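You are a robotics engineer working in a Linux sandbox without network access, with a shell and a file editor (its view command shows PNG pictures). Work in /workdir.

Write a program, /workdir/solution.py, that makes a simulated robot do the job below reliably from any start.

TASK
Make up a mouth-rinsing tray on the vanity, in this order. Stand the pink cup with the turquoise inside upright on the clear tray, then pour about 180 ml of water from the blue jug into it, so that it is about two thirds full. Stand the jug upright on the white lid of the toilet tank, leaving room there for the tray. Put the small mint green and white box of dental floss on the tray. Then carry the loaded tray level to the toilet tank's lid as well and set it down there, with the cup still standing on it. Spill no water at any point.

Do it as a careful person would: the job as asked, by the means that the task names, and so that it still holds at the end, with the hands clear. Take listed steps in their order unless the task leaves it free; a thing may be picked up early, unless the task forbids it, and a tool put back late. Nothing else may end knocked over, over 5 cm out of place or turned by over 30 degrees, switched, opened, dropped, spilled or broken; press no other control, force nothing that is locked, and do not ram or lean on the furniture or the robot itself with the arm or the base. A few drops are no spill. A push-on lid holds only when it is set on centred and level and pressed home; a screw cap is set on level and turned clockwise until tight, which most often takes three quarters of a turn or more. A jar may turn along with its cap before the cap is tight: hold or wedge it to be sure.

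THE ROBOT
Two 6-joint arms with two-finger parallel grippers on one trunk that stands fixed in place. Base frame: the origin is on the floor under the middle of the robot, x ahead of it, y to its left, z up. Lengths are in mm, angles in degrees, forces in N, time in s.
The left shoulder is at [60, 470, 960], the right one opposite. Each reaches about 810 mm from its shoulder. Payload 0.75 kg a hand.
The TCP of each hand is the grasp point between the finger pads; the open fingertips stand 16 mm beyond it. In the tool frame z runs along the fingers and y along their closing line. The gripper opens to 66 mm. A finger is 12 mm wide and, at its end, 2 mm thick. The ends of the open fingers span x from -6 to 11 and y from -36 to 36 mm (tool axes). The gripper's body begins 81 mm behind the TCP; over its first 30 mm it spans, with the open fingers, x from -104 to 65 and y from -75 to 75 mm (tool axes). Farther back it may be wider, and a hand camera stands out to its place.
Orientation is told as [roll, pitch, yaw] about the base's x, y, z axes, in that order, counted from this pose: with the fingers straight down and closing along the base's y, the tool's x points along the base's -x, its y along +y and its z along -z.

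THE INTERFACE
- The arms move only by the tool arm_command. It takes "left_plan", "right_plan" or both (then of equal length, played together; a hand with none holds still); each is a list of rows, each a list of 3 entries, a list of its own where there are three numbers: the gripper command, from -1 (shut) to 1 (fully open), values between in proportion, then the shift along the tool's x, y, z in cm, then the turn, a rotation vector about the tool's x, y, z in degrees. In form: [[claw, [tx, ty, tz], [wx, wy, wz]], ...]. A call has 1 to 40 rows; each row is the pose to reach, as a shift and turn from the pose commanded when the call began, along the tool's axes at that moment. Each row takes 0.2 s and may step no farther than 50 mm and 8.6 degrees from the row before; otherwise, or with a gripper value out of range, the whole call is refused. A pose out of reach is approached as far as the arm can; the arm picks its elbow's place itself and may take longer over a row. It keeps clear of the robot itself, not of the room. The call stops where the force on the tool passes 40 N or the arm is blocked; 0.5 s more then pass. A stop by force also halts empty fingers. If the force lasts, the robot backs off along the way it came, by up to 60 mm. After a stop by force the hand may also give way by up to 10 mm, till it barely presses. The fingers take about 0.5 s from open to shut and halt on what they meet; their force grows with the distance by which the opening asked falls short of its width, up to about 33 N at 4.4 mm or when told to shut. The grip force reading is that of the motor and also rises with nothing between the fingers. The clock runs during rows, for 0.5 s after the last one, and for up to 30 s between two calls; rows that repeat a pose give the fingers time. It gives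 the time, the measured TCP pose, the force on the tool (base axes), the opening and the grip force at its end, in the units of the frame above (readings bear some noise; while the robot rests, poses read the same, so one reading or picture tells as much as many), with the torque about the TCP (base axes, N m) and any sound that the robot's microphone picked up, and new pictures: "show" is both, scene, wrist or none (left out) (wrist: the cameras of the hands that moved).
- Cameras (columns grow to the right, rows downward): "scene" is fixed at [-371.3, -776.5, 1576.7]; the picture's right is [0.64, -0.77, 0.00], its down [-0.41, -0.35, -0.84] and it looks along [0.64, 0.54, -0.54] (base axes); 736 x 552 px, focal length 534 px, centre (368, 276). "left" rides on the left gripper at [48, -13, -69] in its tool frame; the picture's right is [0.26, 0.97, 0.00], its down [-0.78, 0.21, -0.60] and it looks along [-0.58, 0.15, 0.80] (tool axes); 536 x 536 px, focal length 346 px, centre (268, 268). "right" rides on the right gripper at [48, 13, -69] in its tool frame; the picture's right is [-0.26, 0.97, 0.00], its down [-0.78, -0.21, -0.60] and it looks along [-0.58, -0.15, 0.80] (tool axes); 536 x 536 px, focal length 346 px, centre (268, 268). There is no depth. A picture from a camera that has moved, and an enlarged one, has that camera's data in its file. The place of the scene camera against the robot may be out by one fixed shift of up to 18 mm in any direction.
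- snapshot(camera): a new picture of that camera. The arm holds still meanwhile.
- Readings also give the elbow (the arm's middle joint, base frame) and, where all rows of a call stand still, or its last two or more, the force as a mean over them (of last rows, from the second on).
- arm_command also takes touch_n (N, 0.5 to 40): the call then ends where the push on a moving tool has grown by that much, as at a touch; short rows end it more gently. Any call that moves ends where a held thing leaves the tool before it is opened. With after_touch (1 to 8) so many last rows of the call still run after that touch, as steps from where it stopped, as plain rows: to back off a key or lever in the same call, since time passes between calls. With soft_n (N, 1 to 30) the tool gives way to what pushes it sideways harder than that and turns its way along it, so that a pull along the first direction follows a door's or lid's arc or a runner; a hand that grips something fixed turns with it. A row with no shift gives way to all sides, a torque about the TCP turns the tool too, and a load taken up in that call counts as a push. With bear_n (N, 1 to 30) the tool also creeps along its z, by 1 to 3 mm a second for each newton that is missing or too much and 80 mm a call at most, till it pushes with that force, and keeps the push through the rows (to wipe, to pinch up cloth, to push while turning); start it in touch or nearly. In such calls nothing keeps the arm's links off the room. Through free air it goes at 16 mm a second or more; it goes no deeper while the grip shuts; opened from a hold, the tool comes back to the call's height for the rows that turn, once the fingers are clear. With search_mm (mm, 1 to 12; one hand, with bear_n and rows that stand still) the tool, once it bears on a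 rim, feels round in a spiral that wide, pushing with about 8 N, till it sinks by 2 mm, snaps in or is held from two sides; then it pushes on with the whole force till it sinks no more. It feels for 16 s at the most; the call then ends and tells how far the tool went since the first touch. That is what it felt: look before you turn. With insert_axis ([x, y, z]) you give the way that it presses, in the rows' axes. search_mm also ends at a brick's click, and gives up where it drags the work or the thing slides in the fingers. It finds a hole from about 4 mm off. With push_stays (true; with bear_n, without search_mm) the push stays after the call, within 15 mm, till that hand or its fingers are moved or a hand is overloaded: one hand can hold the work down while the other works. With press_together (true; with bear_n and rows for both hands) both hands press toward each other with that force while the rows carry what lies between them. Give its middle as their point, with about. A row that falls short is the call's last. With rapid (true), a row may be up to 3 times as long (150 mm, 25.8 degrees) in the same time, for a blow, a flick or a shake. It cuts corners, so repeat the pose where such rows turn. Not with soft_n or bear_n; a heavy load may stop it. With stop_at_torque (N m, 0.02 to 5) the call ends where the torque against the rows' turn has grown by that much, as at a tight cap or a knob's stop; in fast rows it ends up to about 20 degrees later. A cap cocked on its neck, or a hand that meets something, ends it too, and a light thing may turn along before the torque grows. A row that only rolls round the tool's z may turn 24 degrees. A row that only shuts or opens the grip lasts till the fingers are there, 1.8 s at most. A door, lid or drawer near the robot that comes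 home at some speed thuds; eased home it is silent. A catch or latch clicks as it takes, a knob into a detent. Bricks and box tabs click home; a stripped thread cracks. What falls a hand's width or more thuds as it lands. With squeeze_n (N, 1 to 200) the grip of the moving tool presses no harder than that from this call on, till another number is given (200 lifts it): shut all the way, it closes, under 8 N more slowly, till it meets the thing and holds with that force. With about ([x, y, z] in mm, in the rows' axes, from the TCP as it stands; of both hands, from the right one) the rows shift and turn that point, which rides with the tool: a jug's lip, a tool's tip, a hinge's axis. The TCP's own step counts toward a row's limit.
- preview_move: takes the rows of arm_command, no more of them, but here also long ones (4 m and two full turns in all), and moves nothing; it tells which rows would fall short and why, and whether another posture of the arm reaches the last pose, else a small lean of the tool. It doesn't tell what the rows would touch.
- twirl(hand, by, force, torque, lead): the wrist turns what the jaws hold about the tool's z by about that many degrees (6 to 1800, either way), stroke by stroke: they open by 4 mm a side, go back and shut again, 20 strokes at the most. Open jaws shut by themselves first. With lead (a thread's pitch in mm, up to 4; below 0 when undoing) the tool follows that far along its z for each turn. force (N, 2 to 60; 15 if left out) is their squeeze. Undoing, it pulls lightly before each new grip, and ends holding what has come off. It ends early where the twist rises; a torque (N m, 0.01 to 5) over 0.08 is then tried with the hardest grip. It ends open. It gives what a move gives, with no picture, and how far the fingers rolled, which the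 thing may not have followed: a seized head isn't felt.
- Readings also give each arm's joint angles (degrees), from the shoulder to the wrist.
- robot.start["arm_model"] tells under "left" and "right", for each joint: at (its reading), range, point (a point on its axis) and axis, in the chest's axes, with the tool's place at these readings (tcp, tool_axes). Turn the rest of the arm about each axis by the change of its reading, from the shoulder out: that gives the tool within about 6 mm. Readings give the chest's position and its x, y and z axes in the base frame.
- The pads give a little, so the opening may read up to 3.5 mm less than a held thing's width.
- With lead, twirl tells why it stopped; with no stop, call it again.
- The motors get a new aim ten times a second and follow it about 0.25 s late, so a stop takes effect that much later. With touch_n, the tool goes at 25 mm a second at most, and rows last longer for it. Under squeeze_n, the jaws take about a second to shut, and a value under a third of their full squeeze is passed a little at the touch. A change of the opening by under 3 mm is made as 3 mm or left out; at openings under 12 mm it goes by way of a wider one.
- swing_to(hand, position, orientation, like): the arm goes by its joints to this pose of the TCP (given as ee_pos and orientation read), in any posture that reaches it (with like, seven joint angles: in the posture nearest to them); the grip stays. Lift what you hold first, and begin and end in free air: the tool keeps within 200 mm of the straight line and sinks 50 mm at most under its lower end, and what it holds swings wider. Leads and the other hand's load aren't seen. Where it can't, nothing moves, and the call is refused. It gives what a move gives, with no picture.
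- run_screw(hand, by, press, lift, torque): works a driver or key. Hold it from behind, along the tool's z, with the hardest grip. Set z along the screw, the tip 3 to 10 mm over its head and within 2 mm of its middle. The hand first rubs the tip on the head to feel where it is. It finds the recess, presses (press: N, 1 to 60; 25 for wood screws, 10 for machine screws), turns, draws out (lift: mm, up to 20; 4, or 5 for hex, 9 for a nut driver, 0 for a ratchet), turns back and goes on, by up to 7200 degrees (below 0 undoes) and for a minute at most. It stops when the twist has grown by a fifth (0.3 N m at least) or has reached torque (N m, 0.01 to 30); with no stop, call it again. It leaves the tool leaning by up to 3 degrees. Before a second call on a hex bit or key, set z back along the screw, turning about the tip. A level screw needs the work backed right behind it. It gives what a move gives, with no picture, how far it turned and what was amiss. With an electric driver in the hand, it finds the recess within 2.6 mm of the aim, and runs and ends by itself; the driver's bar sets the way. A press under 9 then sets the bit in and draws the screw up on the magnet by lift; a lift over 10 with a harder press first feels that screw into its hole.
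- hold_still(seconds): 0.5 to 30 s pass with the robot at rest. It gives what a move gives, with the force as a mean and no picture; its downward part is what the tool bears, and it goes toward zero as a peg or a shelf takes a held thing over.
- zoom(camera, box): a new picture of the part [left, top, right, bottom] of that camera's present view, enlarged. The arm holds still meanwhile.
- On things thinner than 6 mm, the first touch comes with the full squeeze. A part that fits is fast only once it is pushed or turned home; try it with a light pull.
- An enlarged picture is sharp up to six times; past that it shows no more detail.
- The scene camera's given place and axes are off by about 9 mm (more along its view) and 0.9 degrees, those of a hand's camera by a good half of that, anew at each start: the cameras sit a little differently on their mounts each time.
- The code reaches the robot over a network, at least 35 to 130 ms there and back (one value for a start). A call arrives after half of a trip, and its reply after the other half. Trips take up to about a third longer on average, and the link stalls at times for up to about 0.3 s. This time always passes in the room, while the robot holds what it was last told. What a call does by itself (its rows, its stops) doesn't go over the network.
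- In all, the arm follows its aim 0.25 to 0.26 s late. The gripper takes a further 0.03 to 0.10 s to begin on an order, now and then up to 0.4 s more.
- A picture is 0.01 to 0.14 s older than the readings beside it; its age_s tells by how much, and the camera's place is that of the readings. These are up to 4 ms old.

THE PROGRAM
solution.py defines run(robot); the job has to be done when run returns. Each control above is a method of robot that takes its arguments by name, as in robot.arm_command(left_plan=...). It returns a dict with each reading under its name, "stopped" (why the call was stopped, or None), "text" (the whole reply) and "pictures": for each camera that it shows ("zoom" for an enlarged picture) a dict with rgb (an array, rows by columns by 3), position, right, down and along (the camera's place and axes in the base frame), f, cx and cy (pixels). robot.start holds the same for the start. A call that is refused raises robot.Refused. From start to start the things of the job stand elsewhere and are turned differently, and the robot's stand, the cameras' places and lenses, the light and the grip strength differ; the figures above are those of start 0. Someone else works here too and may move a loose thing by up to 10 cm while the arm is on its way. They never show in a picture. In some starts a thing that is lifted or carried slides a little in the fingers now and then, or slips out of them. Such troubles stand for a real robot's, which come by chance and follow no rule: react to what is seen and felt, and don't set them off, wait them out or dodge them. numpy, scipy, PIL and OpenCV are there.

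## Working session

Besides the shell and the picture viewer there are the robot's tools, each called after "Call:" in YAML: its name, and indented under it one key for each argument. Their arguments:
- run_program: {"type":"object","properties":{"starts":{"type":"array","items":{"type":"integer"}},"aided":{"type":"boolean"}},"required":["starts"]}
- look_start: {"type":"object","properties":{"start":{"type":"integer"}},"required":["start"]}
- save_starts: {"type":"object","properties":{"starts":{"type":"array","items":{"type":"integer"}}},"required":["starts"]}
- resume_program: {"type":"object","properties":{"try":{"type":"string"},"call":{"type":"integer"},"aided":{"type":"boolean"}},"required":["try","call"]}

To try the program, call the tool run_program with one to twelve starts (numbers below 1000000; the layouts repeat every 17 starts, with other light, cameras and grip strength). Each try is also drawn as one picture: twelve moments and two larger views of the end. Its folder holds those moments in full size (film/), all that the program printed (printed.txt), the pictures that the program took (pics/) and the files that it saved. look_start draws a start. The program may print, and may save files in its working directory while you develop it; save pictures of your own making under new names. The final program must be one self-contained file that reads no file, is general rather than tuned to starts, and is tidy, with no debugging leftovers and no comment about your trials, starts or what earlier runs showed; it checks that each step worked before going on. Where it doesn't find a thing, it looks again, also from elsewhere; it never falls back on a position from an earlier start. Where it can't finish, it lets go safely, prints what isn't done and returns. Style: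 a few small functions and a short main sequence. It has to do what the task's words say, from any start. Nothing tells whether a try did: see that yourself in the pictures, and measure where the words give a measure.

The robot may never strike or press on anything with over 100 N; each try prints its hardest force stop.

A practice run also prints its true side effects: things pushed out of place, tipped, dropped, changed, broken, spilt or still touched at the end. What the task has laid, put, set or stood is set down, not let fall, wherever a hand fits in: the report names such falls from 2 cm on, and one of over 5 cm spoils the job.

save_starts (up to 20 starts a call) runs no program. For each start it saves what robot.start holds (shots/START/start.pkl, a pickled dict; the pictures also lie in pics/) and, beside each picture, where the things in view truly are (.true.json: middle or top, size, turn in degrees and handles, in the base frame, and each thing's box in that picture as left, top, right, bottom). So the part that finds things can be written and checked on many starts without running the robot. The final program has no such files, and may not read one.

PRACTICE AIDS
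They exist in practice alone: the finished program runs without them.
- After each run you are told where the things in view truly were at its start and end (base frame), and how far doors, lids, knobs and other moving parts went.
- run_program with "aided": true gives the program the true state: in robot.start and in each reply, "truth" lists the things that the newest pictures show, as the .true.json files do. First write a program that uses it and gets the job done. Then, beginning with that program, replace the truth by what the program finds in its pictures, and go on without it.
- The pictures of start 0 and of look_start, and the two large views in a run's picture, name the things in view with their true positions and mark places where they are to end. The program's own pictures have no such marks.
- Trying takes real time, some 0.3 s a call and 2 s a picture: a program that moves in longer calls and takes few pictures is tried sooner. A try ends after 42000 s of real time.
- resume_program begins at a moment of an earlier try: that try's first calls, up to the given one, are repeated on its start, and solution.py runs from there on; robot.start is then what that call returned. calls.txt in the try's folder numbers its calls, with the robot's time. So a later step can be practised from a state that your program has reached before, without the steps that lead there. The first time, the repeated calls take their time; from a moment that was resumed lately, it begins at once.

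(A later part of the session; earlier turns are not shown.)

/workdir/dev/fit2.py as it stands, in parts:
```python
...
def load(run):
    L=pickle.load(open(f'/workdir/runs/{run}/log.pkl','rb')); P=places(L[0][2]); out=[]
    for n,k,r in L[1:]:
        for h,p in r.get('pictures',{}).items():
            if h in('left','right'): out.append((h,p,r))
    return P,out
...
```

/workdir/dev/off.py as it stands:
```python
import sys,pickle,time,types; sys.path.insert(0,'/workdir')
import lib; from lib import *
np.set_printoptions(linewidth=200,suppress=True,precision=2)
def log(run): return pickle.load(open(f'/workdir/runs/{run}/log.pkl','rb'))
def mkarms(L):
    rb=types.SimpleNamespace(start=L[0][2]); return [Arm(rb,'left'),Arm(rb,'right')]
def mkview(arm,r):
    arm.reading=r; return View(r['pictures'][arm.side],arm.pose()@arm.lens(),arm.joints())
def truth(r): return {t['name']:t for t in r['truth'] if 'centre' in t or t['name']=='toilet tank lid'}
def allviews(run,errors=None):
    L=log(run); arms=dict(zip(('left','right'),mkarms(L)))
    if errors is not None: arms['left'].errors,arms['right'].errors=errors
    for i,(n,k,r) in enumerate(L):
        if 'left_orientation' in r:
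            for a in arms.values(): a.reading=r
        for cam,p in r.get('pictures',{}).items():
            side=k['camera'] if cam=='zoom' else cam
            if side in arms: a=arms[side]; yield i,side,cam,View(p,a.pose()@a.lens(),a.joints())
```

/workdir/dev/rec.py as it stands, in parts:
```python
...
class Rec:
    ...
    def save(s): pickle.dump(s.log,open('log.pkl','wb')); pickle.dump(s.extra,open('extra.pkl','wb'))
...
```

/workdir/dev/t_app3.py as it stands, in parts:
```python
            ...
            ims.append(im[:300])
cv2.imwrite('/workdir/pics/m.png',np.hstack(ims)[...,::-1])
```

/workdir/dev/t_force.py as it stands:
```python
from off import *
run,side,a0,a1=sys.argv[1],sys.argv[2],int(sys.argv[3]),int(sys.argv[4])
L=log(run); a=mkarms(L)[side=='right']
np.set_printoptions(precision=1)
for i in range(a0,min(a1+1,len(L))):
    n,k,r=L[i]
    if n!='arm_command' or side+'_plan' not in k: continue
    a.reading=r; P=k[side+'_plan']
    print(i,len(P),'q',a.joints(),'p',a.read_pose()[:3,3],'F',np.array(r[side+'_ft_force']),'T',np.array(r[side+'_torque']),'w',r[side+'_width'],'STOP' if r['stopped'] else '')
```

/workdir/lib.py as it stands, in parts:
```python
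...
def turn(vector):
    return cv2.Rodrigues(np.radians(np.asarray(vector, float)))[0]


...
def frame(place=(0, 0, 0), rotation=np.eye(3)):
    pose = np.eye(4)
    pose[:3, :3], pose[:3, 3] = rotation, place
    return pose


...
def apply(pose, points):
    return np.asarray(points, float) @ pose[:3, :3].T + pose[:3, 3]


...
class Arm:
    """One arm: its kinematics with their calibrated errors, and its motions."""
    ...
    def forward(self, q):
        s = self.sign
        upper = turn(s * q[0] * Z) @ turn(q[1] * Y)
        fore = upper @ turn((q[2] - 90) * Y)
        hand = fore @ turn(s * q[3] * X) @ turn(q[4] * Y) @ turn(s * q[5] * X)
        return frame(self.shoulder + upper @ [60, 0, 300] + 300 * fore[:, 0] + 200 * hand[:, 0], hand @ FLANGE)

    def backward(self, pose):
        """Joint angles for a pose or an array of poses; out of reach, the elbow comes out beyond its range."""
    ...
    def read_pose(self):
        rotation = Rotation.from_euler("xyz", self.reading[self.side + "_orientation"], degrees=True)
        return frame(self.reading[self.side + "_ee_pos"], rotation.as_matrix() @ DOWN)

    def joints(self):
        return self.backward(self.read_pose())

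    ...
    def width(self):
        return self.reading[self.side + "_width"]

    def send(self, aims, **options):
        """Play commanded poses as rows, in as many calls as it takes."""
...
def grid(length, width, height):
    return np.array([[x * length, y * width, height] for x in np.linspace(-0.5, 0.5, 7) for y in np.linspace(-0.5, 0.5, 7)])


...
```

```bash
cd /workdir/runs; for s in 7 22 20; do echo == $s; grep -v -E "lower|score" 018_start$s/notes.txt | awk -F'[][ ]' '$2>=80' | cut -c1-150 | head -52; done
```

```text
== 7
[80 241s] note cup [372.6  32.1 780. ] -60 err [ 4.6 -0.9 -4. ] yaw 86 tilt 0
[80 241s] STEP fill_cup real 382s
[88 276s] note jug [524.5  28.3 780. ] -180 err [ 3.5 -1.7  0. ] yaw 0 tilt 0
[88 276s] level jug 59.5 0.15 0.026
[88 276s] level jug 58.75 0.15 0.01
[88 276s] level jug 58.75 0.15 0.009
[91 289s] approach jug 40.27459405669657 [-0.8 -0.2  0. ]
[95 297s] width 4.8
[99 309s] note cup [369.2  29.3 780. ] -60 err [ 4.2 -1.7 -4. ] yaw 88 tilt 0
[101 310s] refit jug [ 8.  9. 32. 26. 15.] tilt 18.9 was 0.2 [ 28.1  16.2 -16.9] w 2.9
[103 315s] refit jug [40. 25. 18. 97. 23.] tilt 31.8 was 28.2 [ 23.4   8.4 -32.1] w 2.6
[105 318s] refit jug [91. 88. 90. 89. 90.] tilt 36.0 was 40.2 [-6.8  8.3 -2.6] w 2.6
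[107 320s] refit jug [88. 89. 87. 88. 89.] tilt 41.5 was 46.4 [-7.2  8.7 -4.3] w 2.6
[109 322s] refit jug [92. 93. 91. 92. 93.] tilt 43.6 was 46.7 [-4.1  7.4 -3.3] w 2.6
[110 324s] pour {'cup': 0.0, 'jug': np.float64(355.25239539602296)} 52.5751281752695 70.84109898112862
[112 334s] Trouble: the jug is not in the fingers
[112 334s] STEP recover real 889s
[121 364s] note tray [397.5  75.6 780. ] 86 err [67.5 41.6  0. ] yaw 89 tilt 0
[128 386s] note tray [328.6 124.4 780. ] 2 err [-1.4 90.4  0. ] yaw 5 tilt 0
[135 407s] note tray [318.5 126.9 780. ] 1 err [-11.5  92.9   0. ] yaw 4 tilt 0
[183 563s] Trouble: the cup is not to be seen
[183 563s] STEP recover real 1681s
[189 590s] note tray [317.9 103.6 780. ] -6 err [-24.1  95.6   0. ] yaw -1 tilt 0
[238 750s] Trouble: the cup is not to be seen
[238 750s] Traceback (most recent call last):
SystemError: dev limit
== 22
[88 259s] note jug [518.5 -22.6 780. ] -180 err [-2.5 -2.6  0. ] yaw 0 tilt 0
[88 259s] level jug 59.0 0.15 0.02
[88 259s] level jug 58.75 0.15 0.011
[88 259s] level jug 59.0 0.15 0.012
[90 267s] approach jug 30.39783399222341 [ 0.5 -0.2  0. ]
[94 274s] width 4.2
[98 287s] note cup [366.6 -19.9 780. ] 20 err [-1.4 -2.9 -4. ] yaw -19 tilt 0
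[100 288s] refit jug [69. 71. 71. 71. 70.] tilt 5.2 was 0.3 [-6.  14.1  4.5] w 4.2
[102 292s] refit jug [97. 97. 97. 97. 97.] tilt 26.7 was 28.1 [-2.4  2.8 -0.5] w 4.2
[104 295s] refit jug [95. 93. 92. 95. 94.] tilt 39.8 was 40.2 [-0.9  1.   0. ] w 4.2
[106 297s] refit jug [95. 96. 96. 95. 95.] tilt 46.2 was 46.0 [-0.3  0.1  0.7] w 4.2
[108 298s] refit jug [96. 97. 96. 95. 96.] tilt 46.4 was 46.4 [-0.1 -0.  -0.2] w 4.2
[112 301s] pour {'cup': 0.0, 'jug': np.float64(357.0273804002233)} 52.463098071717916 70.70632969311895
[115 310s] level cup 67.25 0.122 0.015
[115 310s] water 170.70398858200332
[115 310s] STEP stow_jug real 894s
[134 364s] note jug [ 642.5 -667.9  720. ] 94 err [-4.3 -1.9  0. ] yaw -1 tilt 0
[134 364s] STEP add_floss real 1086s
[137 377s] approach floss 0.0 [-0.5  0.   0. ]
[141 386s] width 17.2
[147 403s] note tray [328.2 -22.  780. ] 0 err [-1.8 -2.   0. ] yaw 0 tilt 0
[165 445s] note floss [268.7 -25.2 780. ] -90 err [-1.3 -2.2 -4. ] yaw -0 tilt 0
[165 445s] STEP carry_tray real 1262s
[172 471s] note tray [328.2 -21.2 780. ] 0 err [-1.8 -1.2  0. ] yaw 0 tilt 0
[172 471s] note cup [366.9 -18.6 780. ] 20 err [-1.1 -1.6 -4. ] yaw -19 tilt 0
[175 482s] approach tray 14.106044260566364 [-0.3 -1.   0. ]
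[179 490s] width 2.0
[180 492s] Trouble: the right arm was stopped: stopped in row 8 (right hand): the held thing left the tool; the commanded pose is now the measured one
[180 492s] STEP recover real 1358s
[193 519s] note tray [328.5 -23.4 780. ] 0 err [-1.5 -2.4  0. ] yaw -1 tilt 0
[200 548s] note cup [368.9 -10.3 780. ] 20 err [-2.1 -1.3 -4. ] yaw -16 tilt 0
[205 566s] note floss [271.3 -22.2 780. ] -89 err [-0.7 -1.2 -4. ] yaw -0 tilt 0
[213 592s] note jug [ 643.3 -667.7  720. ] 96 err [-3.5 -1.7  0. ] yaw 1 tilt 0
[213 592s] STEP carry_tray real 1535s
[219 614s] note tray [328.5 -23.4 780. ] 0 err [-1.5 -2.4  0. ] yaw -1 tilt 0
[219 614s] note cup [368.9 -11.3 780. ] 20 err [-2.1 -2.3 -4. ] yaw -16 tilt 0
[221 619s] approach tray 14.106044260566364 [-0.  -0.1  0. ]
[225 627s] width 2.0
[228 634s] refit cup [94. 92. 94. 94. 92.] tilt 0.8 was 1.1 [0.7 0.7 7.3] w 2.0
[231 638s] refit cup [87. 89. 87. 87. 89.] tilt 1.0 was 0.5 [-0.9 -0.3 -2.7] w 2.0
[249 682s] note cup [ 657.3 -493.6  720. ] -69 err [-3.7 -2.6 -4. ] yaw -15 tilt 0
[254 701s] note floss [ 646.1 -395.5  720. ] -178 err [-2.9 -2.5 -4. ] yaw -0 tilt 0
[254 701s] STEP let_go real 1750s
[254 701s] STEP park real 1750s
[254 701s] STEP let_go real 1750s
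[254 701s] STEP park real 1750s
[255 710s] Done, with 171 ml in the cup.
== 20
[83 256s] note cup [331.9 -44.  780. ] 122 err [ 0.9  2.  -4. ] yaw 12 tilt 0
[83 256s] STEP fill_cup real 398s
[91 282s] note jug [520.6 -18.5 780. ] -180 err [-0.4  1.5  0. ] yaw 0 tilt 0
[91 282s] level jug 59.25 0.15 0.014
[91 282s] level jug 58.5 0.147 0.012
[91 282s] level jug 58.75 0.14 0.014
[94 296s] approach jug 30.39783399222341 [0.8 0.1 0. ]
[98 304s] width 4.9
[102 318s] note cup [331.9 -44.9 780. ] 122 err [ 0.9  1.1 -4. ] yaw 12 tilt 0
[104 318s] refit jug [89. 88. 87. 88. 89.] tilt 0.8 was 1.1 [1.9 5.  4.4] w 5.2
[106 323s] refit jug [97. 98. 97. 95. 97.] tilt 27.2 was 28.1 [0.8 1.4 1.6] w 4.9
[108 325s] refit jug [89. 91. 89. 89. 88.] tilt 35.2 was 40.3 [-2.6 10.2 -2.6] w 4.5
[110 328s] refit jug [91. 91. 92. 91. 92.] tilt 46.3 was 46.3 [ 0.7 -0.6  1. ] w 4.5
[112 329s] refit jug [91. 90. 91. 90. 90.] tilt 46.5 was 46.6 [-0.   0.3  0. ] w 4.5
[115 331s] pour {'cup': 0.0, 'jug': np.float64(355.25239539602296)} 52.5751281752695 70.84109898112862
[118 340s] level cup 69.25 0.144 0.017
[118 340s] water 177.59002369364092
[118 340s] STEP stow_jug real 897s
[137 398s] note jug [ 646.  -658.5  720. ] 96 err [1.1 2.5 0. ] yaw 1 tilt 0
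[137 398s] STEP add_floss real 1040s
[140 411s] approach floss 0.0 [-0.8  1.4  0. ]
[145 421s] width 17.1
[151 441s] note tray [296.1 -47.8 780. ] 0 err [ 0.1 -1.8  0. ] yaw -1 tilt 0
[170 494s] note floss [236.3 -51.5 780. ] -90 err [ 1.3 -1.5 -4. ] yaw -0 tilt 0
[170 494s] STEP carry_tray real 1260s
[177 520s] note tray [307.1  66.7 780. ] 52 err [ 11.1 112.7   0. ] yaw 51 tilt 0
[184 540s] note tray [307.6  71.4 780. ] 44 err [ 11.6 117.4   0. ] yaw 43 tilt 0
[184 540s] note cup [330.3 -36.7 780. ] 122 err [ 1.3  2.3 -4. ] yaw 11 tilt 0
[186 548s] approach tray 26.80595711854727 None
[191 563s] note tray [266.5  97.4 780. ] -86 err [-29.5 143.4   0. ] yaw -87 tilt 0
[196 583s] note cup [330.1 -37.2 780. ] 122 err [ 1.1  1.8 -4. ] yaw 11 tilt 0
[199 594s] approach tray 14.106044260566364 None
[204 609s] note tray [280.7 120.  780. ] -57 err [-15.3 166.    0. ] yaw -58 tilt 0
[209 629s] note cup [329.8 -37.1 780. ] 122 err [ 0.8  1.9 -4. ] yaw 11 tilt 0
[212 641s] approach tray 14.106044260566364 None
[217 657s] note tray [289.5 113.6 780. ] -60 err [ -6.5 159.6   0. ] yaw -61 tilt 0
[223 680s] note cup [330.2 -37.1 780. ] 122 err [ 1.2  1.9 -4. ] yaw 11 tilt 0
[223 680s] Trouble: the tray is not where it was seen
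[223 680s] STEP recover real 1575s
[228 695s] note tray [286.8 120.1 780. ] -56 err [ -9.2 166.1   0. ] yaw -57 tilt 0
[234 723s] note cup [330.6 -37.3 780. ] 122 err [ 1.6  1.7 -4. ] yaw 11 tilt 0
[239 741s] note floss [236.7 -49.8 780. ] -90 err [ 1.7  0.2 -4. ] yaw -0 tilt 0
[247 766s] note jug [ 645.9 -658.7  720. ] 96 err [1.1 2.2 0. ] yaw 1 tilt 0
[247 766s] STEP stand_cup real 1713s
[250 781s] approach cup 6.960963026248521 [-1.1  0.6  0. ]
[256 791s] width 2.8
[263 804s] note tray [508.5  -1.9 780. ] 6 err [212.5  44.1   0. ] yaw 5 tilt 0
[264 812s] Trouble: no way to carry the cup
[264 812s] STEP recover real 1857s
[281 850s] note tray [509.7 -41.9 780. ] 0 err [213.7   4.1   0. ] yaw -1 tilt 0
[287 881s] note cup [329.7 -39.7 780. ] 122 err [ 0.7  1.3 -4. ] yaw 13 tilt 0
[292 899s] note floss [236.7 -50.1 780. ] -90 err [ 1.7  0.9 -4. ] yaw 0 tilt 0
```

```bash
cd /workdir/dev; python3 t_force.py 018_start15 left 93 101; python3 t_force.py 018_start12 right 93 101; python3 t_force.py 018_start13 right 93 101;  python3 t_force.py 018_start7 right 92 113
```

```text
93 8 q [ 47.6  43.   59.2 -19.2  46.3  18.6] p [532.1  23.6 912.3] F [-17.7  17.1   0.4] T [0.3 0.1 0.1] w 32.0 
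94 11 q [ 46.8  47.5  54.7 -18.6  46.1  17.5] p [546.   18.8 891.6] F [-2.9  3.4  4.6] T [0.2 0.3 0.1] w 32.0 
95 5 q [ 46.9  47.6  55.  -18.7  45.6  18. ] p [546.   18.1 890.7] F [ 3.7 -4.2  6.5] T [0.2 0.5 0.2] w 5.6 
96 10 q [ 46.9  47.1  50.6 -17.1  51.8  16.2] p [544.9  19.5 914.2] F [ -0.4   0.1 -13.9] T [-0.3 -0.1 -0.1] w 5.4 
97 40 q [ 46.9  47.   50.2 -16.5  54.9  14.7] p [539.9  25.5 913.2] F [-11.8  12.1  -4. ] T [0.1 0.3 0. ] w 5.4 STOP
98 11 q [ 46.9  47.   51.  -16.5  54.5  14.9] p [538.2  26.4 908.4] F [-12.8  12.7  -4.6] T [-0.3 -0.2 -0.1] w 5.4 STOP
99 21 q [ 46.9  46.8  53.5 -16.9  53.8  15.6] p [533.7  31.7 895.2] F [-5.   4.3 -0.9] T [0.2 0.3 0. ] w 5.4 STOP
93 11 q [  42.5   47.2   55.8  -17.2   37.1 -146. ] p [587.3 -34.9 903.8] F [-3.6 -2.7  4.2] T [-0.2  0.3 -0.1] w 32.0 
94 13 q [  42.2   52.9   48.4  -16.3   38.3 -147.2] p [602.3 -25.6 886.5] F [-0.8 -0.5  5.3] T [-0.2  0.3 -0.1] w 32.0 
95 5 q [  42.2   52.9   48.9  -16.6   37.4 -146.9] p [602.3 -24.6 885.6] F [3.6 4.3 6. ] T [-0.3  0.7 -0. ] w 9.1 
96 10 q [  42.2   53.    44.2  -14.8   44.4 -149.8] p [601.2 -27.5 903. ] F [  6.5   4.9 -13.5] T [ 0.  -0.3  0.1] w 7.2 
97 29 q [  42.1   52.9   43.2  -13.    46.4 -151.5] p [598.  -27.3 906.5] F [5.4 5.9 1.7] T [-0.4  0.2 -0.1] w 7.2 STOP
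98 12 q [  42.2   52.8   43.6  -12.7   46.3 -151.9] p [596.3 -27.  904.3] F [-10.   -8.   -3.4] T [ 0.  -0.3  0.1] w 7.2 STOP
99 12 q [  42.2   52.9   43.8  -12.4   46.6 -152.5] p [594.8 -27.9 901.2] F [4.  4.9 0.1] T [-0.3  0.2 -0.1] w 7.2 STOP
93 5 q [ 45.   33.1  72.5 -29.   39.6  47.8] p [542.9 -74.2 949. ] F [-0.1  2.5  5. ] T [-0.3  0.1 -0.2] w 32.0 
94 8 q [ 43.5  40.9  65.8 -27.9  38.4  46.2] p [570.  -66.6 910.9] F [-13.3 -11.6   2.1] T [-0.3  0.2 -0.2] w 32.0 
95 7 q [ 42.7  45.9  60.1 -26.8  38.6  44.5] p [586.7 -60.2 892.4] F [-18.2 -15.9   1.4] T [-0.1 -0.  -0. ] w 32.0 
96 1 q [ 42.7  46.   60.1 -27.4  38.6  44.7] p [587.7 -60.6 892.8] F [-1.2 -0.6  4.4] T [-0.   0.2 -0.1] w 32.0 
97 5 q [ 42.7  46.   60.3 -28.1  38.1  44.9] p [588.6 -60.9 892.1] F [2.  3.1 7.1] T [-0.4  0.6 -0.1] w 4.3 
98 10 q [ 42.6  45.9  56.6 -25.3  44.2  41.3] p [587.9 -64.8 906.4] F [  9.    6.2 -15. ] T [-0.1 -0.3  0.2] w 3.6 
99 15 q [ 42.6  45.9  57.1 -23.9  44.6  39.6] p [583.5 -65.2 901.1] F [-15.9 -16.2  -5.6] T [ 0.1 -0.2  0.1] w 3.6 STOP
100 17 q [ 42.6  45.6  59.3 -25.1  42.7  40.9] p [581.8 -67.7 892.6] F [-13.1 -12.3  -2. ] T [ 0.1 -0.4  0.1] w 3.6 STOP
101 15 q [ 42.6  45.3  60.  -25.2  42.3  40.9] p [581.  -68.4 892.6] F [-13.  -12.3  -3.1] T [ 0.1 -0.4  0.1] w 3.6 STOP
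92 5 q [ 49.3  32.6  73.6 -25.   37.7  47.4] p [503.9 -32.4 946. ] F [ 0. -1.  4.] T [-0.1  0.2 -0.1] w 32.0 
93 8 q [ 48.4  40.6  66.8 -24.6  36.9  46.5] p [526.9 -19.4 906.5] F [-15.9 -15.7   0. ] T [-0.3  0.1 -0.1] w 32.0 
94 7 q [ 47.7  45.1  61.9 -23.6  36.4  45.2] p [542.3 -11.4 890.7] F [-16.6 -18.5   0.6] T [-0.1 -0.  -0. ] w 32.0 
95 5 q [ 47.6  45.2  61.8 -23.5  36.4  44.8] p [542.9 -11.5 890.2] F [-14.6 -16.4   1.2] T [ 0.1 -0.1  0.1] w 4.8 
96 10 q [ 47.5  43.3  58.5 -21.   41.9  41.7] p [543.  -13.  922.9] F [ -3.7  -3.9 -11.2] T [ 0.2 -0.3  0.2] w 2.6 
97 22 q [ 37.1  39.   64.1  31.6  49.1 -45.4] p [511.4 -29.  932.8] F [-21.3 -14.7  -4.9] T [ 0.  -0.5 -0.2] w 2.6 
100 2 q [ 37.   37.6  65.5  32.6  48.7 -46.1] p [508.7 -30.6 940.2] F [24.3 18.2 -3.6] T [-0.4  0.1  0.2] w 2.9 
102 17 q [ 51.3  28.3  76.4 -10.2  35.3 -20.2] p [460.3  -3.5 968.7] F [16.8 21.3 -3. ] T [-0.3  0.3 -0.1] w 2.6 
104 11 q [ 59.1  28.   69.6 -26.9  49.4  -7.2] p [ 428.1   11.6 1005.7] F [ 7.3  9.6 -0.7] T [ 0.1  0.1 -0. ] w 2.6 
106 9 q [ 63.7  29.7  70.  -41.5  53.1   1.2] p [ 418.3   16.6 1002. ] F [ 0.3 -2.5 -0.2] T [0.2 0.2 0.1] w 2.6 
108 6 q [ 65.2  31.2  69.3 -47.3  55.7   3.1] p [ 418.4   16.8 1000.5] F [ -9.  -23.5  -7.3] T [0.5 0.2 0.3] w 2.6 
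110 5 q [ 66.1  33.3  66.  -49.4  59.7   3.3] p [ 420.1   18.1 1001.8] F [ -9.5 -24.7  -8.2] T [0.4 0.1 0.2] w 2.6 
111 18 q [ 72.9  37.3  66.9 -69.   66.8  11.1] p [ 394.3   34.9 1005.7] F [-2.  -5.2 -1.5] T [ 0.  -0.1  0.1] w 0.0 STOP
112 39 q [ 40.2  40.2  49.   11.8  65.8 -31. ] p [512.9 -39.1 977.1] F [-20.7 -17.6  -4.6] T [-0.4  0.2  0.1] w 0.0 
113 5 q [ 40.2  40.4  48.7  11.7  65.6 -31. ] p [513.9 -38.3 977.6] F [-20.2 -17.9  -6.8] T [ 0.2 -0.1 -0.1] w 32.0 
```

```bash
cd /workdir/dev; cat > t_cmd.py <<'E'
from off import *
run,side,a0,a1=sys.argv[1],sys.argv[2],int(sys.argv[3]),int(sys.argv[4]); nrow=int(sys.argv[5])
L=log(run); a=mkarms(L)[side=='right']; aim=a.read_pose()
np.set_printoptions(precision=1)
def torques(a,r):
    q=a.joints(); F=np.array(r[side+'_ft_force']); P=lambda q:a.forward(q)[:3,3]/1000
    return np.array([(P(q+.01*d)-P(q))@F/np.radians(.01) for d in np.eye(6)])
for i in range(1,min(a1+1,len(L))):
    n,k,r=L[i]
    if n!='arm_command' or side+'_plan' not in k: continue
    a.reading=r; aims=[aim@frame(np.array(t)*10,turn(w)) for c,t,w in k[side+'_plan']]
    aim=a.read_pose() if r['stopped'] else aims[-1]
    if i>=a0:
        Q=a.backward(np.array(aims))
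        print(i,len(Q),'cmd',' '.join(f'{q[1]:.1f}/{q[2]:.1f}' for q in Q[:nrow]),'.. end',Q[-1][1:3],'got',a.joints()[1:3],'tau',torques(a,r)[1:3],'F',np.array(r[side+'_ft_force']),(r['stopped'] or '')[:18])
E
python3 t_cmd.py 018_start15 left 94 99 8; python3 t_cmd.py 018_start12 right 94 99 8; python3 t_cmd.py 018_start13 right 96 101 8; python3 t_cmd.py 018_start7 right 95 102 8;  python3 t_cmd.py 016_start2 right 96 103 8
```

```text
94 11 cmd 43.6/59.1 44.3/58.4 42.0/57.3 42.0/56.4 42.0/55.6 42.0/55.0 42.0/54.8 45.2/55.3 .. end [47.9 55.3] got [47.5 54.7] tau [-2.7 -0.8] F [-2.9  3.4  4.6] 
95 5 cmd 47.9/55.3 47.9/55.3 47.9/55.3 47.9/55.3 47.9/55.3 .. end [47.9 55.3] got [47.6 55. ] tau [-4.7 -3.9] F [ 3.7 -4.2  6.5] 
96 10 cmd 46.5/54.8 45.2/54.2 44.9/53.6 44.6/52.9 44.3/52.2 44.2/51.6 44.0/51.1 43.9/50.7 .. end [43.8 50.3] got [47.1 50.6] tau [9.2 5.6] F [ -0.4   0.1 -13.9] 
97 40 cmd 42.4/49.5 41.6/49.5 40.7/49.5 39.9/49.5 39.0/49.5 38.1/49.5 41.6/50.6 41.6/52.0 .. end [44.8 50.2] got [47.  50.2] tau [3.4 5.1] F [-11.8  12.1  -4. ] stopped in row 5 (
98 11 cmd 43.0/50.0 42.4/50.0 44.0/51.1 46.0/51.7 46.0/54.1 46.0/57.3 44.1/56.9 42.4/56.1 .. end [42.4 49.3] got [47. 51.] tau [3.9 5.6] F [-12.8  12.7  -4.6] stopped in row 3 (
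99 21 cmd 44.8/51.1 42.8/50.8 42.0/50.8 41.2/50.8 40.3/50.8 39.5/50.8 38.7/50.8 42.2/52.5 .. end [46.  49.8] got [46.8 53.5] tau [1.  1.8] F [-5.   4.3 -0.9] stopped in row 3 (
94 13 cmd 45.1/55.6 45.1/54.4 45.1/52.6 45.1/51.0 45.1/49.7 45.1/48.7 45.1/48.3 48.4/48.8 .. end [53.3 48.8] got [52.9 48.4] tau [-3.6 -2.1] F [-0.8 -0.5  5.3] 
95 5 cmd 53.3/48.8 53.3/48.8 53.3/48.8 53.3/48.8 53.3/48.8 .. end [53.3 48.8] got [52.9 48.9] tau [-4.6 -3.7] F [3.6 4.3 6. ] 
96 10 cmd 52.1/48.5 50.6/47.9 50.2/47.4 49.9/46.7 49.6/46.1 49.4/45.6 49.2/45.1 49.1/44.7 .. end [49.  44.4] got [53.  44.2] tau [9.  4.2] F [  6.5   4.9 -13.5] 
97 29 cmd 47.0/44.0 46.8/43.1 45.8/43.1 44.9/43.1 43.9/43.1 43.0/43.1 42.0/43.1 41.0/43.1 .. end [  7.5 111.9] got [52.9 43.2] tau [-1.6 -2.2] F [5.4 5.9 1.7] stopped in row 5 (
98 12 cmd 50.4/43.6 48.2/43.3 47.6/43.3 46.9/43.3 48.8/44.5 51.2/44.9 51.2/47.0 51.2/49.3 .. end [46.9 43.8] got [52.8 43.6] tau [3.1 3.8] F [-10.   -8.   -3.4] stopped in row 3 (
99 12 cmd 50.1/44.1 47.9/43.7 46.9/43.7 48.8/45.0 51.2/45.4 51.2/47.5 51.2/50.4 51.2/50.7 .. end [46.9 43.8] got [52.9 43.8] tau [-0.4 -1.2] F [4.  4.9 0.1] stopped in row 3 (
96 1 cmd 46.3/60.4 .. end [46.3 60.4] got [46.  60.1] tau [-2.8 -1.5] F [-1.2 -0.6  4.4] 
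97 5 cmd 46.3/60.4 46.3/60.4 46.3/60.4 46.3/60.4 46.3/60.4 .. end [46.3 60.4] got [46.  60.3] tau [-5.  -3.7] F [2.  3.1 7.1] 
98 10 cmd 45.3/60.1 43.7/59.5 43.3/59.1 42.8/58.5 42.5/57.9 42.2/57.5 42.0/57.1 41.9/56.8 .. end [41.7 56.5] got [45.9 56.6] tau [9.4 3.7] F [  9.    6.2 -15. ] 
99 15 cmd 39.1/56.4 38.8/55.7 36.2/61.0 33.1/66.6 30.4/71.6 27.8/76.1 25.5/80.2 23.3/83.9 .. end [16. 96.] got [45.9 57.1] tau [5.  7.3] F [-15.9 -16.2  -5.6] stopped in row 4 (
100 17 cmd 43.3/57.3 41.0/57.0 43.2/57.9 45.8/58.1 42.6/59.0 39.9/59.2 38.2/60.8 36.5/62.2 .. end [43.7 56.7] got [45.6 59.3] tau [2.5 5. ] F [-13.1 -12.3  -2. ] stopped in row 7 (
101 15 cmd 43.1/60.0 40.9/60.1 39.8/60.9 38.3/62.0 36.5/63.2 35.3/63.9 38.0/62.8 41.0/61.2 .. end [43.7 56.7] got [45.3 60. ] tau [3.2 5.5] F [-13.  -12.3  -3.1] stopped in row 4 (
95 5 cmd 45.5/61.6 45.5/61.6 45.5/61.6 45.5/61.6 45.5/61.6 .. end [45.5 61.6] got [45.2 61.8] tau [0.7 4.8] F [-14.6 -16.4   1.2] 
96 10 cmd 44.4/61.4 42.8/61.2 42.4/60.7 41.9/60.1 41.6/59.6 41.3/59.1 41.1/58.7 41.0/58.5 .. end [40.8 58.1] got [43.3 58.5] tau [7.6 5.8] F [ -3.7  -3.9 -11.2] 
97 22 cmd 40.1/57.7 39.8/56.9 39.0/58.9 38.1/60.6 37.2/62.1 36.5/63.4 35.9/64.5 35.4/65.4 .. end [38.8 63.6] got [39.  64.1] tau [3.8 7.7] F [-21.3 -14.7  -4.9] 
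100 2 cmd 35.0/65.2 34.7/65.8 .. end [34.7 65.8] got [37.6 65.5] tau [ 1.6 -5.3] F [24.3 18.2 -3.6] 
102 17 cmd 34.4/66.4 33.9/67.0 33.1/67.8 32.2/68.8 31.3/69.8 30.4/70.7 29.6/71.6 28.8/72.5 .. end [25.6 76.5] got [28.3 76.4] tau [ 2.1 -4.9] F [16.8 21.3 -3. ] 
96 5 cmd 37.5/66.2 37.5/66.2 37.5/66.2 37.5/66.2 37.5/66.2 .. end [37.5 66.2] got [39.8 65.7] tau [-1.2 -3.3] F [9.2 7.1 0.7] 
97 10 cmd 37.4/65.8 37.1/65.2 36.8/64.7 36.4/63.9 36.1/63.3 35.9/62.7 35.7/62.3 35.6/61.9 .. end [35.5 61.6] got [38.7 62.4] tau [8.3 5.9] F [ -2.7  -2.4 -13.4] 
98 17 cmd 34.6/60.4 34.4/59.5 31.8/64.6 28.6/70.2 25.7/75.3 22.9/80.0 20.2/84.5 17.5/88.7 .. end [  3.4 109.6] got [  6.  109.1] tau [ 2.1 -3.9] F [13.3 13.3 -5.3] 
101 1 cmd 3.3/110.4 .. end [  3.3 110.4] got [  5.7 109.9] tau [ 1.6 -4.5] F [14.2 13.6 -4.5] 
103 17 cmd 4.1/109.9 5.4/109.3 6.3/108.7 6.7/107.8 7.3/106.9 7.9/105.9 8.6/104.7 9.5/103.5 .. end [15.6 95.6] got [15.9 96.4] tau [2.3 6.5] F [ -7.1 -16.9  -5.6] 
```

```bash
cd /workdir/dev; cat > t_show.py <<'E'
from off import *
# usage: cols scale run:call ...
ims=[]; cols,sc=int(sys.argv[1]),float(sys.argv[2]); cache={}
for s in sys.argv[3:]:
    run,cs=s.split(':'); L=cache.setdefault(run,None) or log(run); cache={run:L}
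    for c in cs.split(','):
        for p in L[int(c)][2].get('pictures',{}).values():
            im=np.ascontiguousarray(p['rgb'][:536,:536]); cv2.putText(im,f'{run[4:]} {c}',(10,28),0,.8,(255,0,0),2); ims.append(im)
while len(ims)%cols: ims.append(0*ims[0])
M=np.vstack([np.hstack(ims[k:k+cols]) for k in range(0,len(ims),cols)])
cv2.imwrite('/workdir/pics/m.png',cv2.resize(M[...,::-1],None,fx=sc,fy=sc,interpolation=cv2.INTER_AREA))
E
python3 t_show.py 3 0.8 018_start7:91,99,101,103,105,109
```

```text
(no output)
```

View /workdir/pics/m.png

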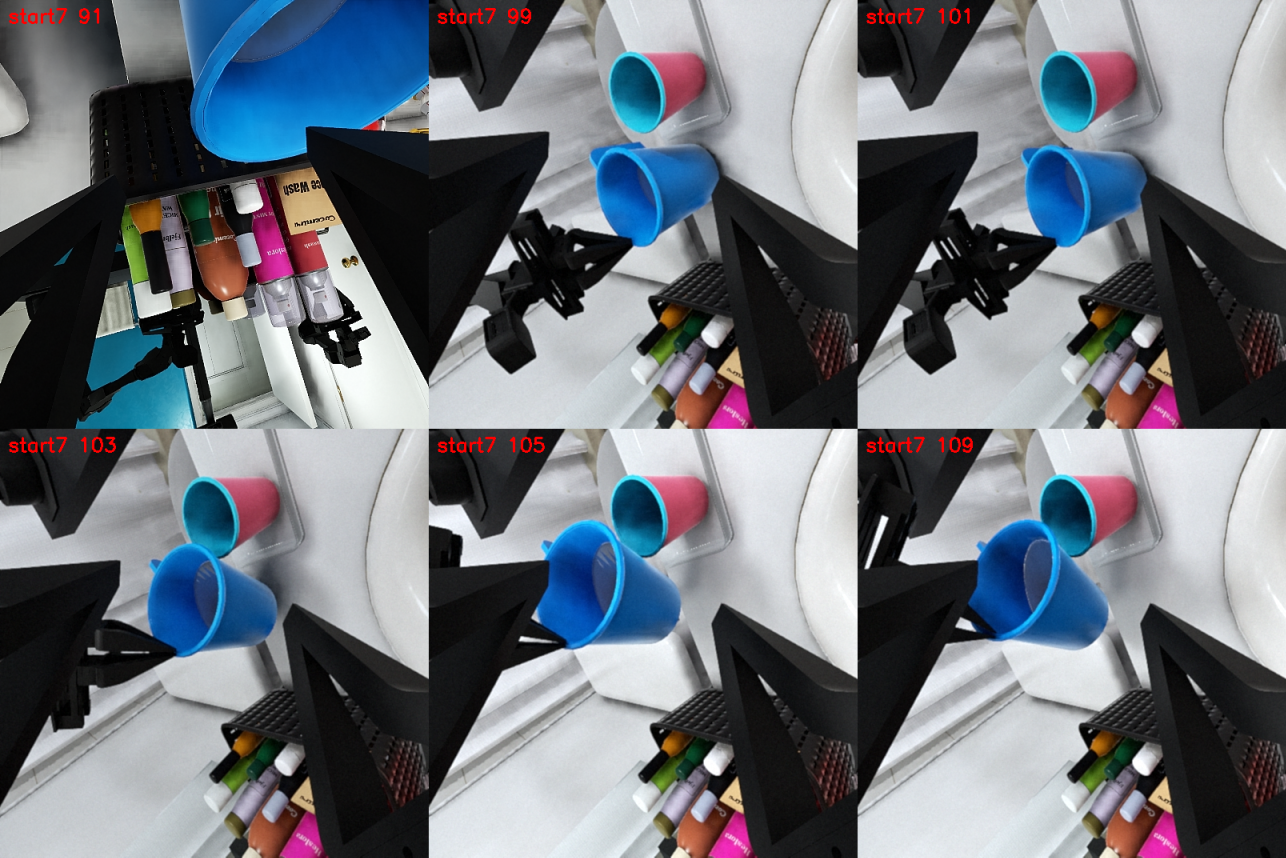

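```bash
cd /workdir; cat > dev/x_shoulder.py <<'E'
import sys; sys.path[:0]=['/workdir','/workdir/dev']
from lib import *
np.set_printoptions(linewidth=200,suppress=True,precision=1)
def main(robot):
    a=Arm(robot,'right'); a.opening=0
    q0=np.array([0,49.0,44.4,0,0,0]); 
    import pickle
    L=pickle.load(open('/workdir/runs/018_start12/log.pkl','rb')); b=Arm(type('R',(),{'start':L[0][2]}),'right'); aim=b.read_pose()
    for n,k,r in L[1:97]:
        if n=='arm_command' and 'right_plan' in k:
            c,t,w=k['right_plan'][-1]; aim=aim@frame(np.array(t)*10,turn(w))
    a.aim=aim; q=a.backward(aim)
    def go(q,tag='',n=2):
        try: a.send([a.forward(q)]*n); s=''
        except Trouble as t: s='STOP'
        r=a.reading; print(tag,'cmd',q[1:3],'got',a.joints()[1:3],'z',r['right_ee_pos'][2],'F',np.array(r['right_ft_force']),round(np.linalg.norm(r['right_ft_force'])),'w',a.width(),s)
        return s
    go(q,'start')
    for k in range(16):
        q=q+[0,-.5,0,0,.25,0]
        if go(q,'up'): break
    q=a.joints(); go(q,'relax')
    for k in range(3):
        q=q+[0,0,-1,0,1,0]; go(q,'elbow up')
    for k in range(10):
        q=q+[0,-.7,0,0,0,0]
        if go(q,'up'): break
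E
cat > solution.py <<'E'
import sys
sys.path[:0]=['/workdir/dev']
import x_shoulder
def run(robot): x_shoulder.main(robot)
E
grep -E "^(9[4-7]) " runs/018_start12/calls.txt
```

```text
94 288.3 s arm_command
95 290.5 s arm_command
96 293.1 s arm_command
97 294.6 s arm_command
```

Call:
resume_program:
  try: "018_start12"
  call: 96
  aided: true

```text
start 12: the program ran to its end; ended at 304 s after 11 calls; force stops 2, the hardest at 40 N; side effects: bath jug is still touched; bath jug does not stay where it was left; picture: runs/019_start12/film.png
truly, at the start (base frame, mm): rinsing cup middle [310.0, 140.0, 825.0], turned -90.0 degrees; clear tray top [333.0, 20.0, 783.0], turned -180.0 degrees; bath jug middle [550.0, 30.0, 843.0], turned 180.0 degrees; toilet tank lid top [726.0, -443.0, 720.0], turned -90.0 degrees; dental floss box middle [300.0, 325.0, 798.0], turned -62.0 degrees; clear tray middle [333.0, 20.0, 794.0], turned -180.0 degrees; floss box lid middle [300.0, 325.0, 822.0], turned to -0.0 degrees (shut 0.0, open 140.0); argan oil bottle cap middle [716.0, -58.0, 941.0], turned -90.0 degrees
truly, at the end (base frame, mm): rinsing cup middle [368.0, 23.0, 829.0], turned -77.0 degrees; clear tray top [333.0, 20.0, 783.0], turned -180.0 degrees; bath jug middle [554.0, 26.0, 867.0], turned 177.0 degrees; toilet tank lid top [726.0, -443.0, 720.0], turned -90.0 degrees; dental floss box middle [300.0, 325.0, 798.0], turned -62.0 degrees; clear tray middle [333.0, 20.0, 794.0], turned -180.0 degrees; nail remover bottle cap middle [706.0, 31.0, 906.0], turned -90.0 degrees; tea tree oil bottle cap middle [720.0, -14.0, 924.0], turned -90.0 degrees; argan oil bottle cap middle [716.0, -58.0, 941.0], turned -90.0 degrees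; nail remover bottle middle [706.0, 31.0, 847.0], turned -90.0 degrees; argan oil bottle middle [716.0, -58.0, 872.0], turned -90.0 degrees; tea tree oil bottle middle [720.0, -14.0, 856.0], turned -90.0 degrees; serum bottle cap middle [737.0, 29.0, 947.0], turned -90.0 degrees; serum bottle middle [737.0, 29.0, 870.0], turned -90.0 degrees; aloe gel bottle middle [752.0, -69.0, 880.0], turned -90.0 degrees; aloe gel bottle cap middle [752.0, -69.0, 967.0], turned -90.0 degrees
truly, parts that move: floss box lid turns from 0 (shut) to 140 (open) degrees: -0 at the start, -0 to -0 on the way, -0 at the end; body mist can button slides from 0 (shut) to 3 (open) mm: -0 at the start, -0 to -0 on the way, -0 at the end; basin stopper slides from 0 (shut) to 10 (open) mm: 0 at the start, 0 to 0 on the way, 0 at the end; basin cold tap turns from 0 (shut) to 80 (open) degrees: 0 at the start, 0 to 0 on the way, 0 at the end; soap dispenser pump slides from 0 (shut) to 14 (open) mm: -0 at the start, -0 to -0 on the way, -0 at the end; pop-up drain rod slides from 0 (shut) to 30 (open) mm: -0 at the start, -0 to -0 on the way, -0 at the end; basin hot tap turns from 0 (shut) to 80 (open) degrees: 0 at the start, 0 to 0 on the way, 0 at the end; flush lever turns from 0 (shut) to 35 (open) degrees: -0 at the start, -0 to -0 on the way, -0 at the end
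start cmd [49.  44.4] got [52.8 44.4] z 903.7 F [  7.6   5.9 -13. ] 16 w 7.2 
up cmd [48.5 44.4] got [52.8 44.4] z 904.2 F [ 12.8  12.4 -14. ] 23 w 7.2 
up cmd [48.  44.4] got [52.8 44.1] z 904.5 F [-6.1 -4.9 -2.5] 8 w 7.2 STOP
relax cmd [52.8 44.1] got [52.8 44.3] z 904.1 F [-5.5 -4.8 -2.4] 8 w 7.2 
elbow up cmd [52.8 43.1] got [52.8 44.2] z 903.1 F [-10.   -9.9  -4.8] 15 w 7.2 
elbow up cmd [52.8 42.1] got [52.9 43.6] z 904.8 F [-19.6 -18.   -6.7] 27 w 7.2 
elbow up cmd [52.8 41.1] got [52.9 42.3] z 911.3 F [-11.4 -10.9  -6.8] 17 w 7.2 
up cmd [52.1 41.1] got [53.  42.1] z 911.4 F [-13.1 -12.1  -9.3] 20 w 7.2 
up cmd [51.4 41.1] got [52.9 42.1] z 912.9 F [ 6.1  4.1 -6.4] 10 w 7.2 
up cmd [50.7 41.1] got [52.9 41.5] z 915.5 F [ -7.4  -6.3 -10.3] 14 w 7.2 
up cmd [50.  41.1] got [52.9 41.9] z 914.1 F [ 0.   0.  -1.3] 1 w 7.2 STOP
```

```bash
cd /workdir/dev; cat > t_lag.py <<'E'
from off import *
import glob,os
rows=[]
for run in ['016_start2','018_start7','018_start12','018_start13','018_start15','018_start20','018_start22']:
    L=log(run)
    for a in mkarms(L):
        side=a.side; aim=a.read_pose(); prev=a.joints()
        for i,(n,k,r) in enumerate(L):
            if n!='arm_command' or side+'_plan' not in k: continue
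            a.reading=r; aims=[aim@frame(np.array(t)*10,turn(w)) for c,t,w in k[side+'_plan']]
            aim=a.read_pose() if r['stopped'] else aims[-1]
            q=a.joints(); c=a.backward(np.array(aims))
            if not r['stopped']:
                P=a.forward(q); rad=lambda p:np.hypot(*(p-a.shoulder)[:2])
                el=60*np.cos(np.radians(q[1]))+300*np.sin(np.radians(q[1]))
                rows.append((int(run.split('start')[1]),side=='right',i,q[1],q[2],q[1]-c[-1][1],q[2]-c[-1][2],q[1]-prev[1],c[-1][1]-c[max(len(c)-3,0)][1],el,rad(apply(P,[0,0,-200])),rad(P[:3,3]),r[side+'_width'],np.linalg.norm(r[side+'_ft_force']),r[side+'_ft_force'][2]))
            prev=q
R=np.array(rows); np.save('state/lag.npy',R)
E
python3 t_lag.py; cat > t_lag2.py <<'E'
import numpy as np, matplotlib; matplotlib.use('Agg'); import matplotlib.pyplot as plt
R=np.load('state/lag.npy'); f,ax=plt.subplots(2,4,figsize=(14,7),sharex=True,sharey=True)
for a,s in zip(ax.flat,np.unique(R[:,0])):
    S=R[R[:,0]==s]; m=S[:,9]*.45+S[:,10]*.4+S[:,11]*.15
    for side,mk in((0,'x'),(1,'o')):
        for held,c in((0,'b'),(1,'r')):
            k=(S[:,1]==side)&((S[:,12]<10)==held); a.plot(m[k],S[k,5],c+mk,ms=4,mfc='none')
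    a.set_title(s); a.grid()
plt.tight_layout(); plt.savefig('/workdir/pics/m.png',dpi=90)
E
python3 t_lag2.py
```

```text
Traceback (most recent call last):
  File "/workdir/dev/t_lag2.py", line 1, in <module>
    import numpy as np, matplotlib; matplotlib.use('Agg'); import matplotlib.pyplot as plt
    ^^^^^^^^^^^^^^^^^^^^^^^^^^^^^^
ModuleNotFoundError: No module named 'matplotlib'
```

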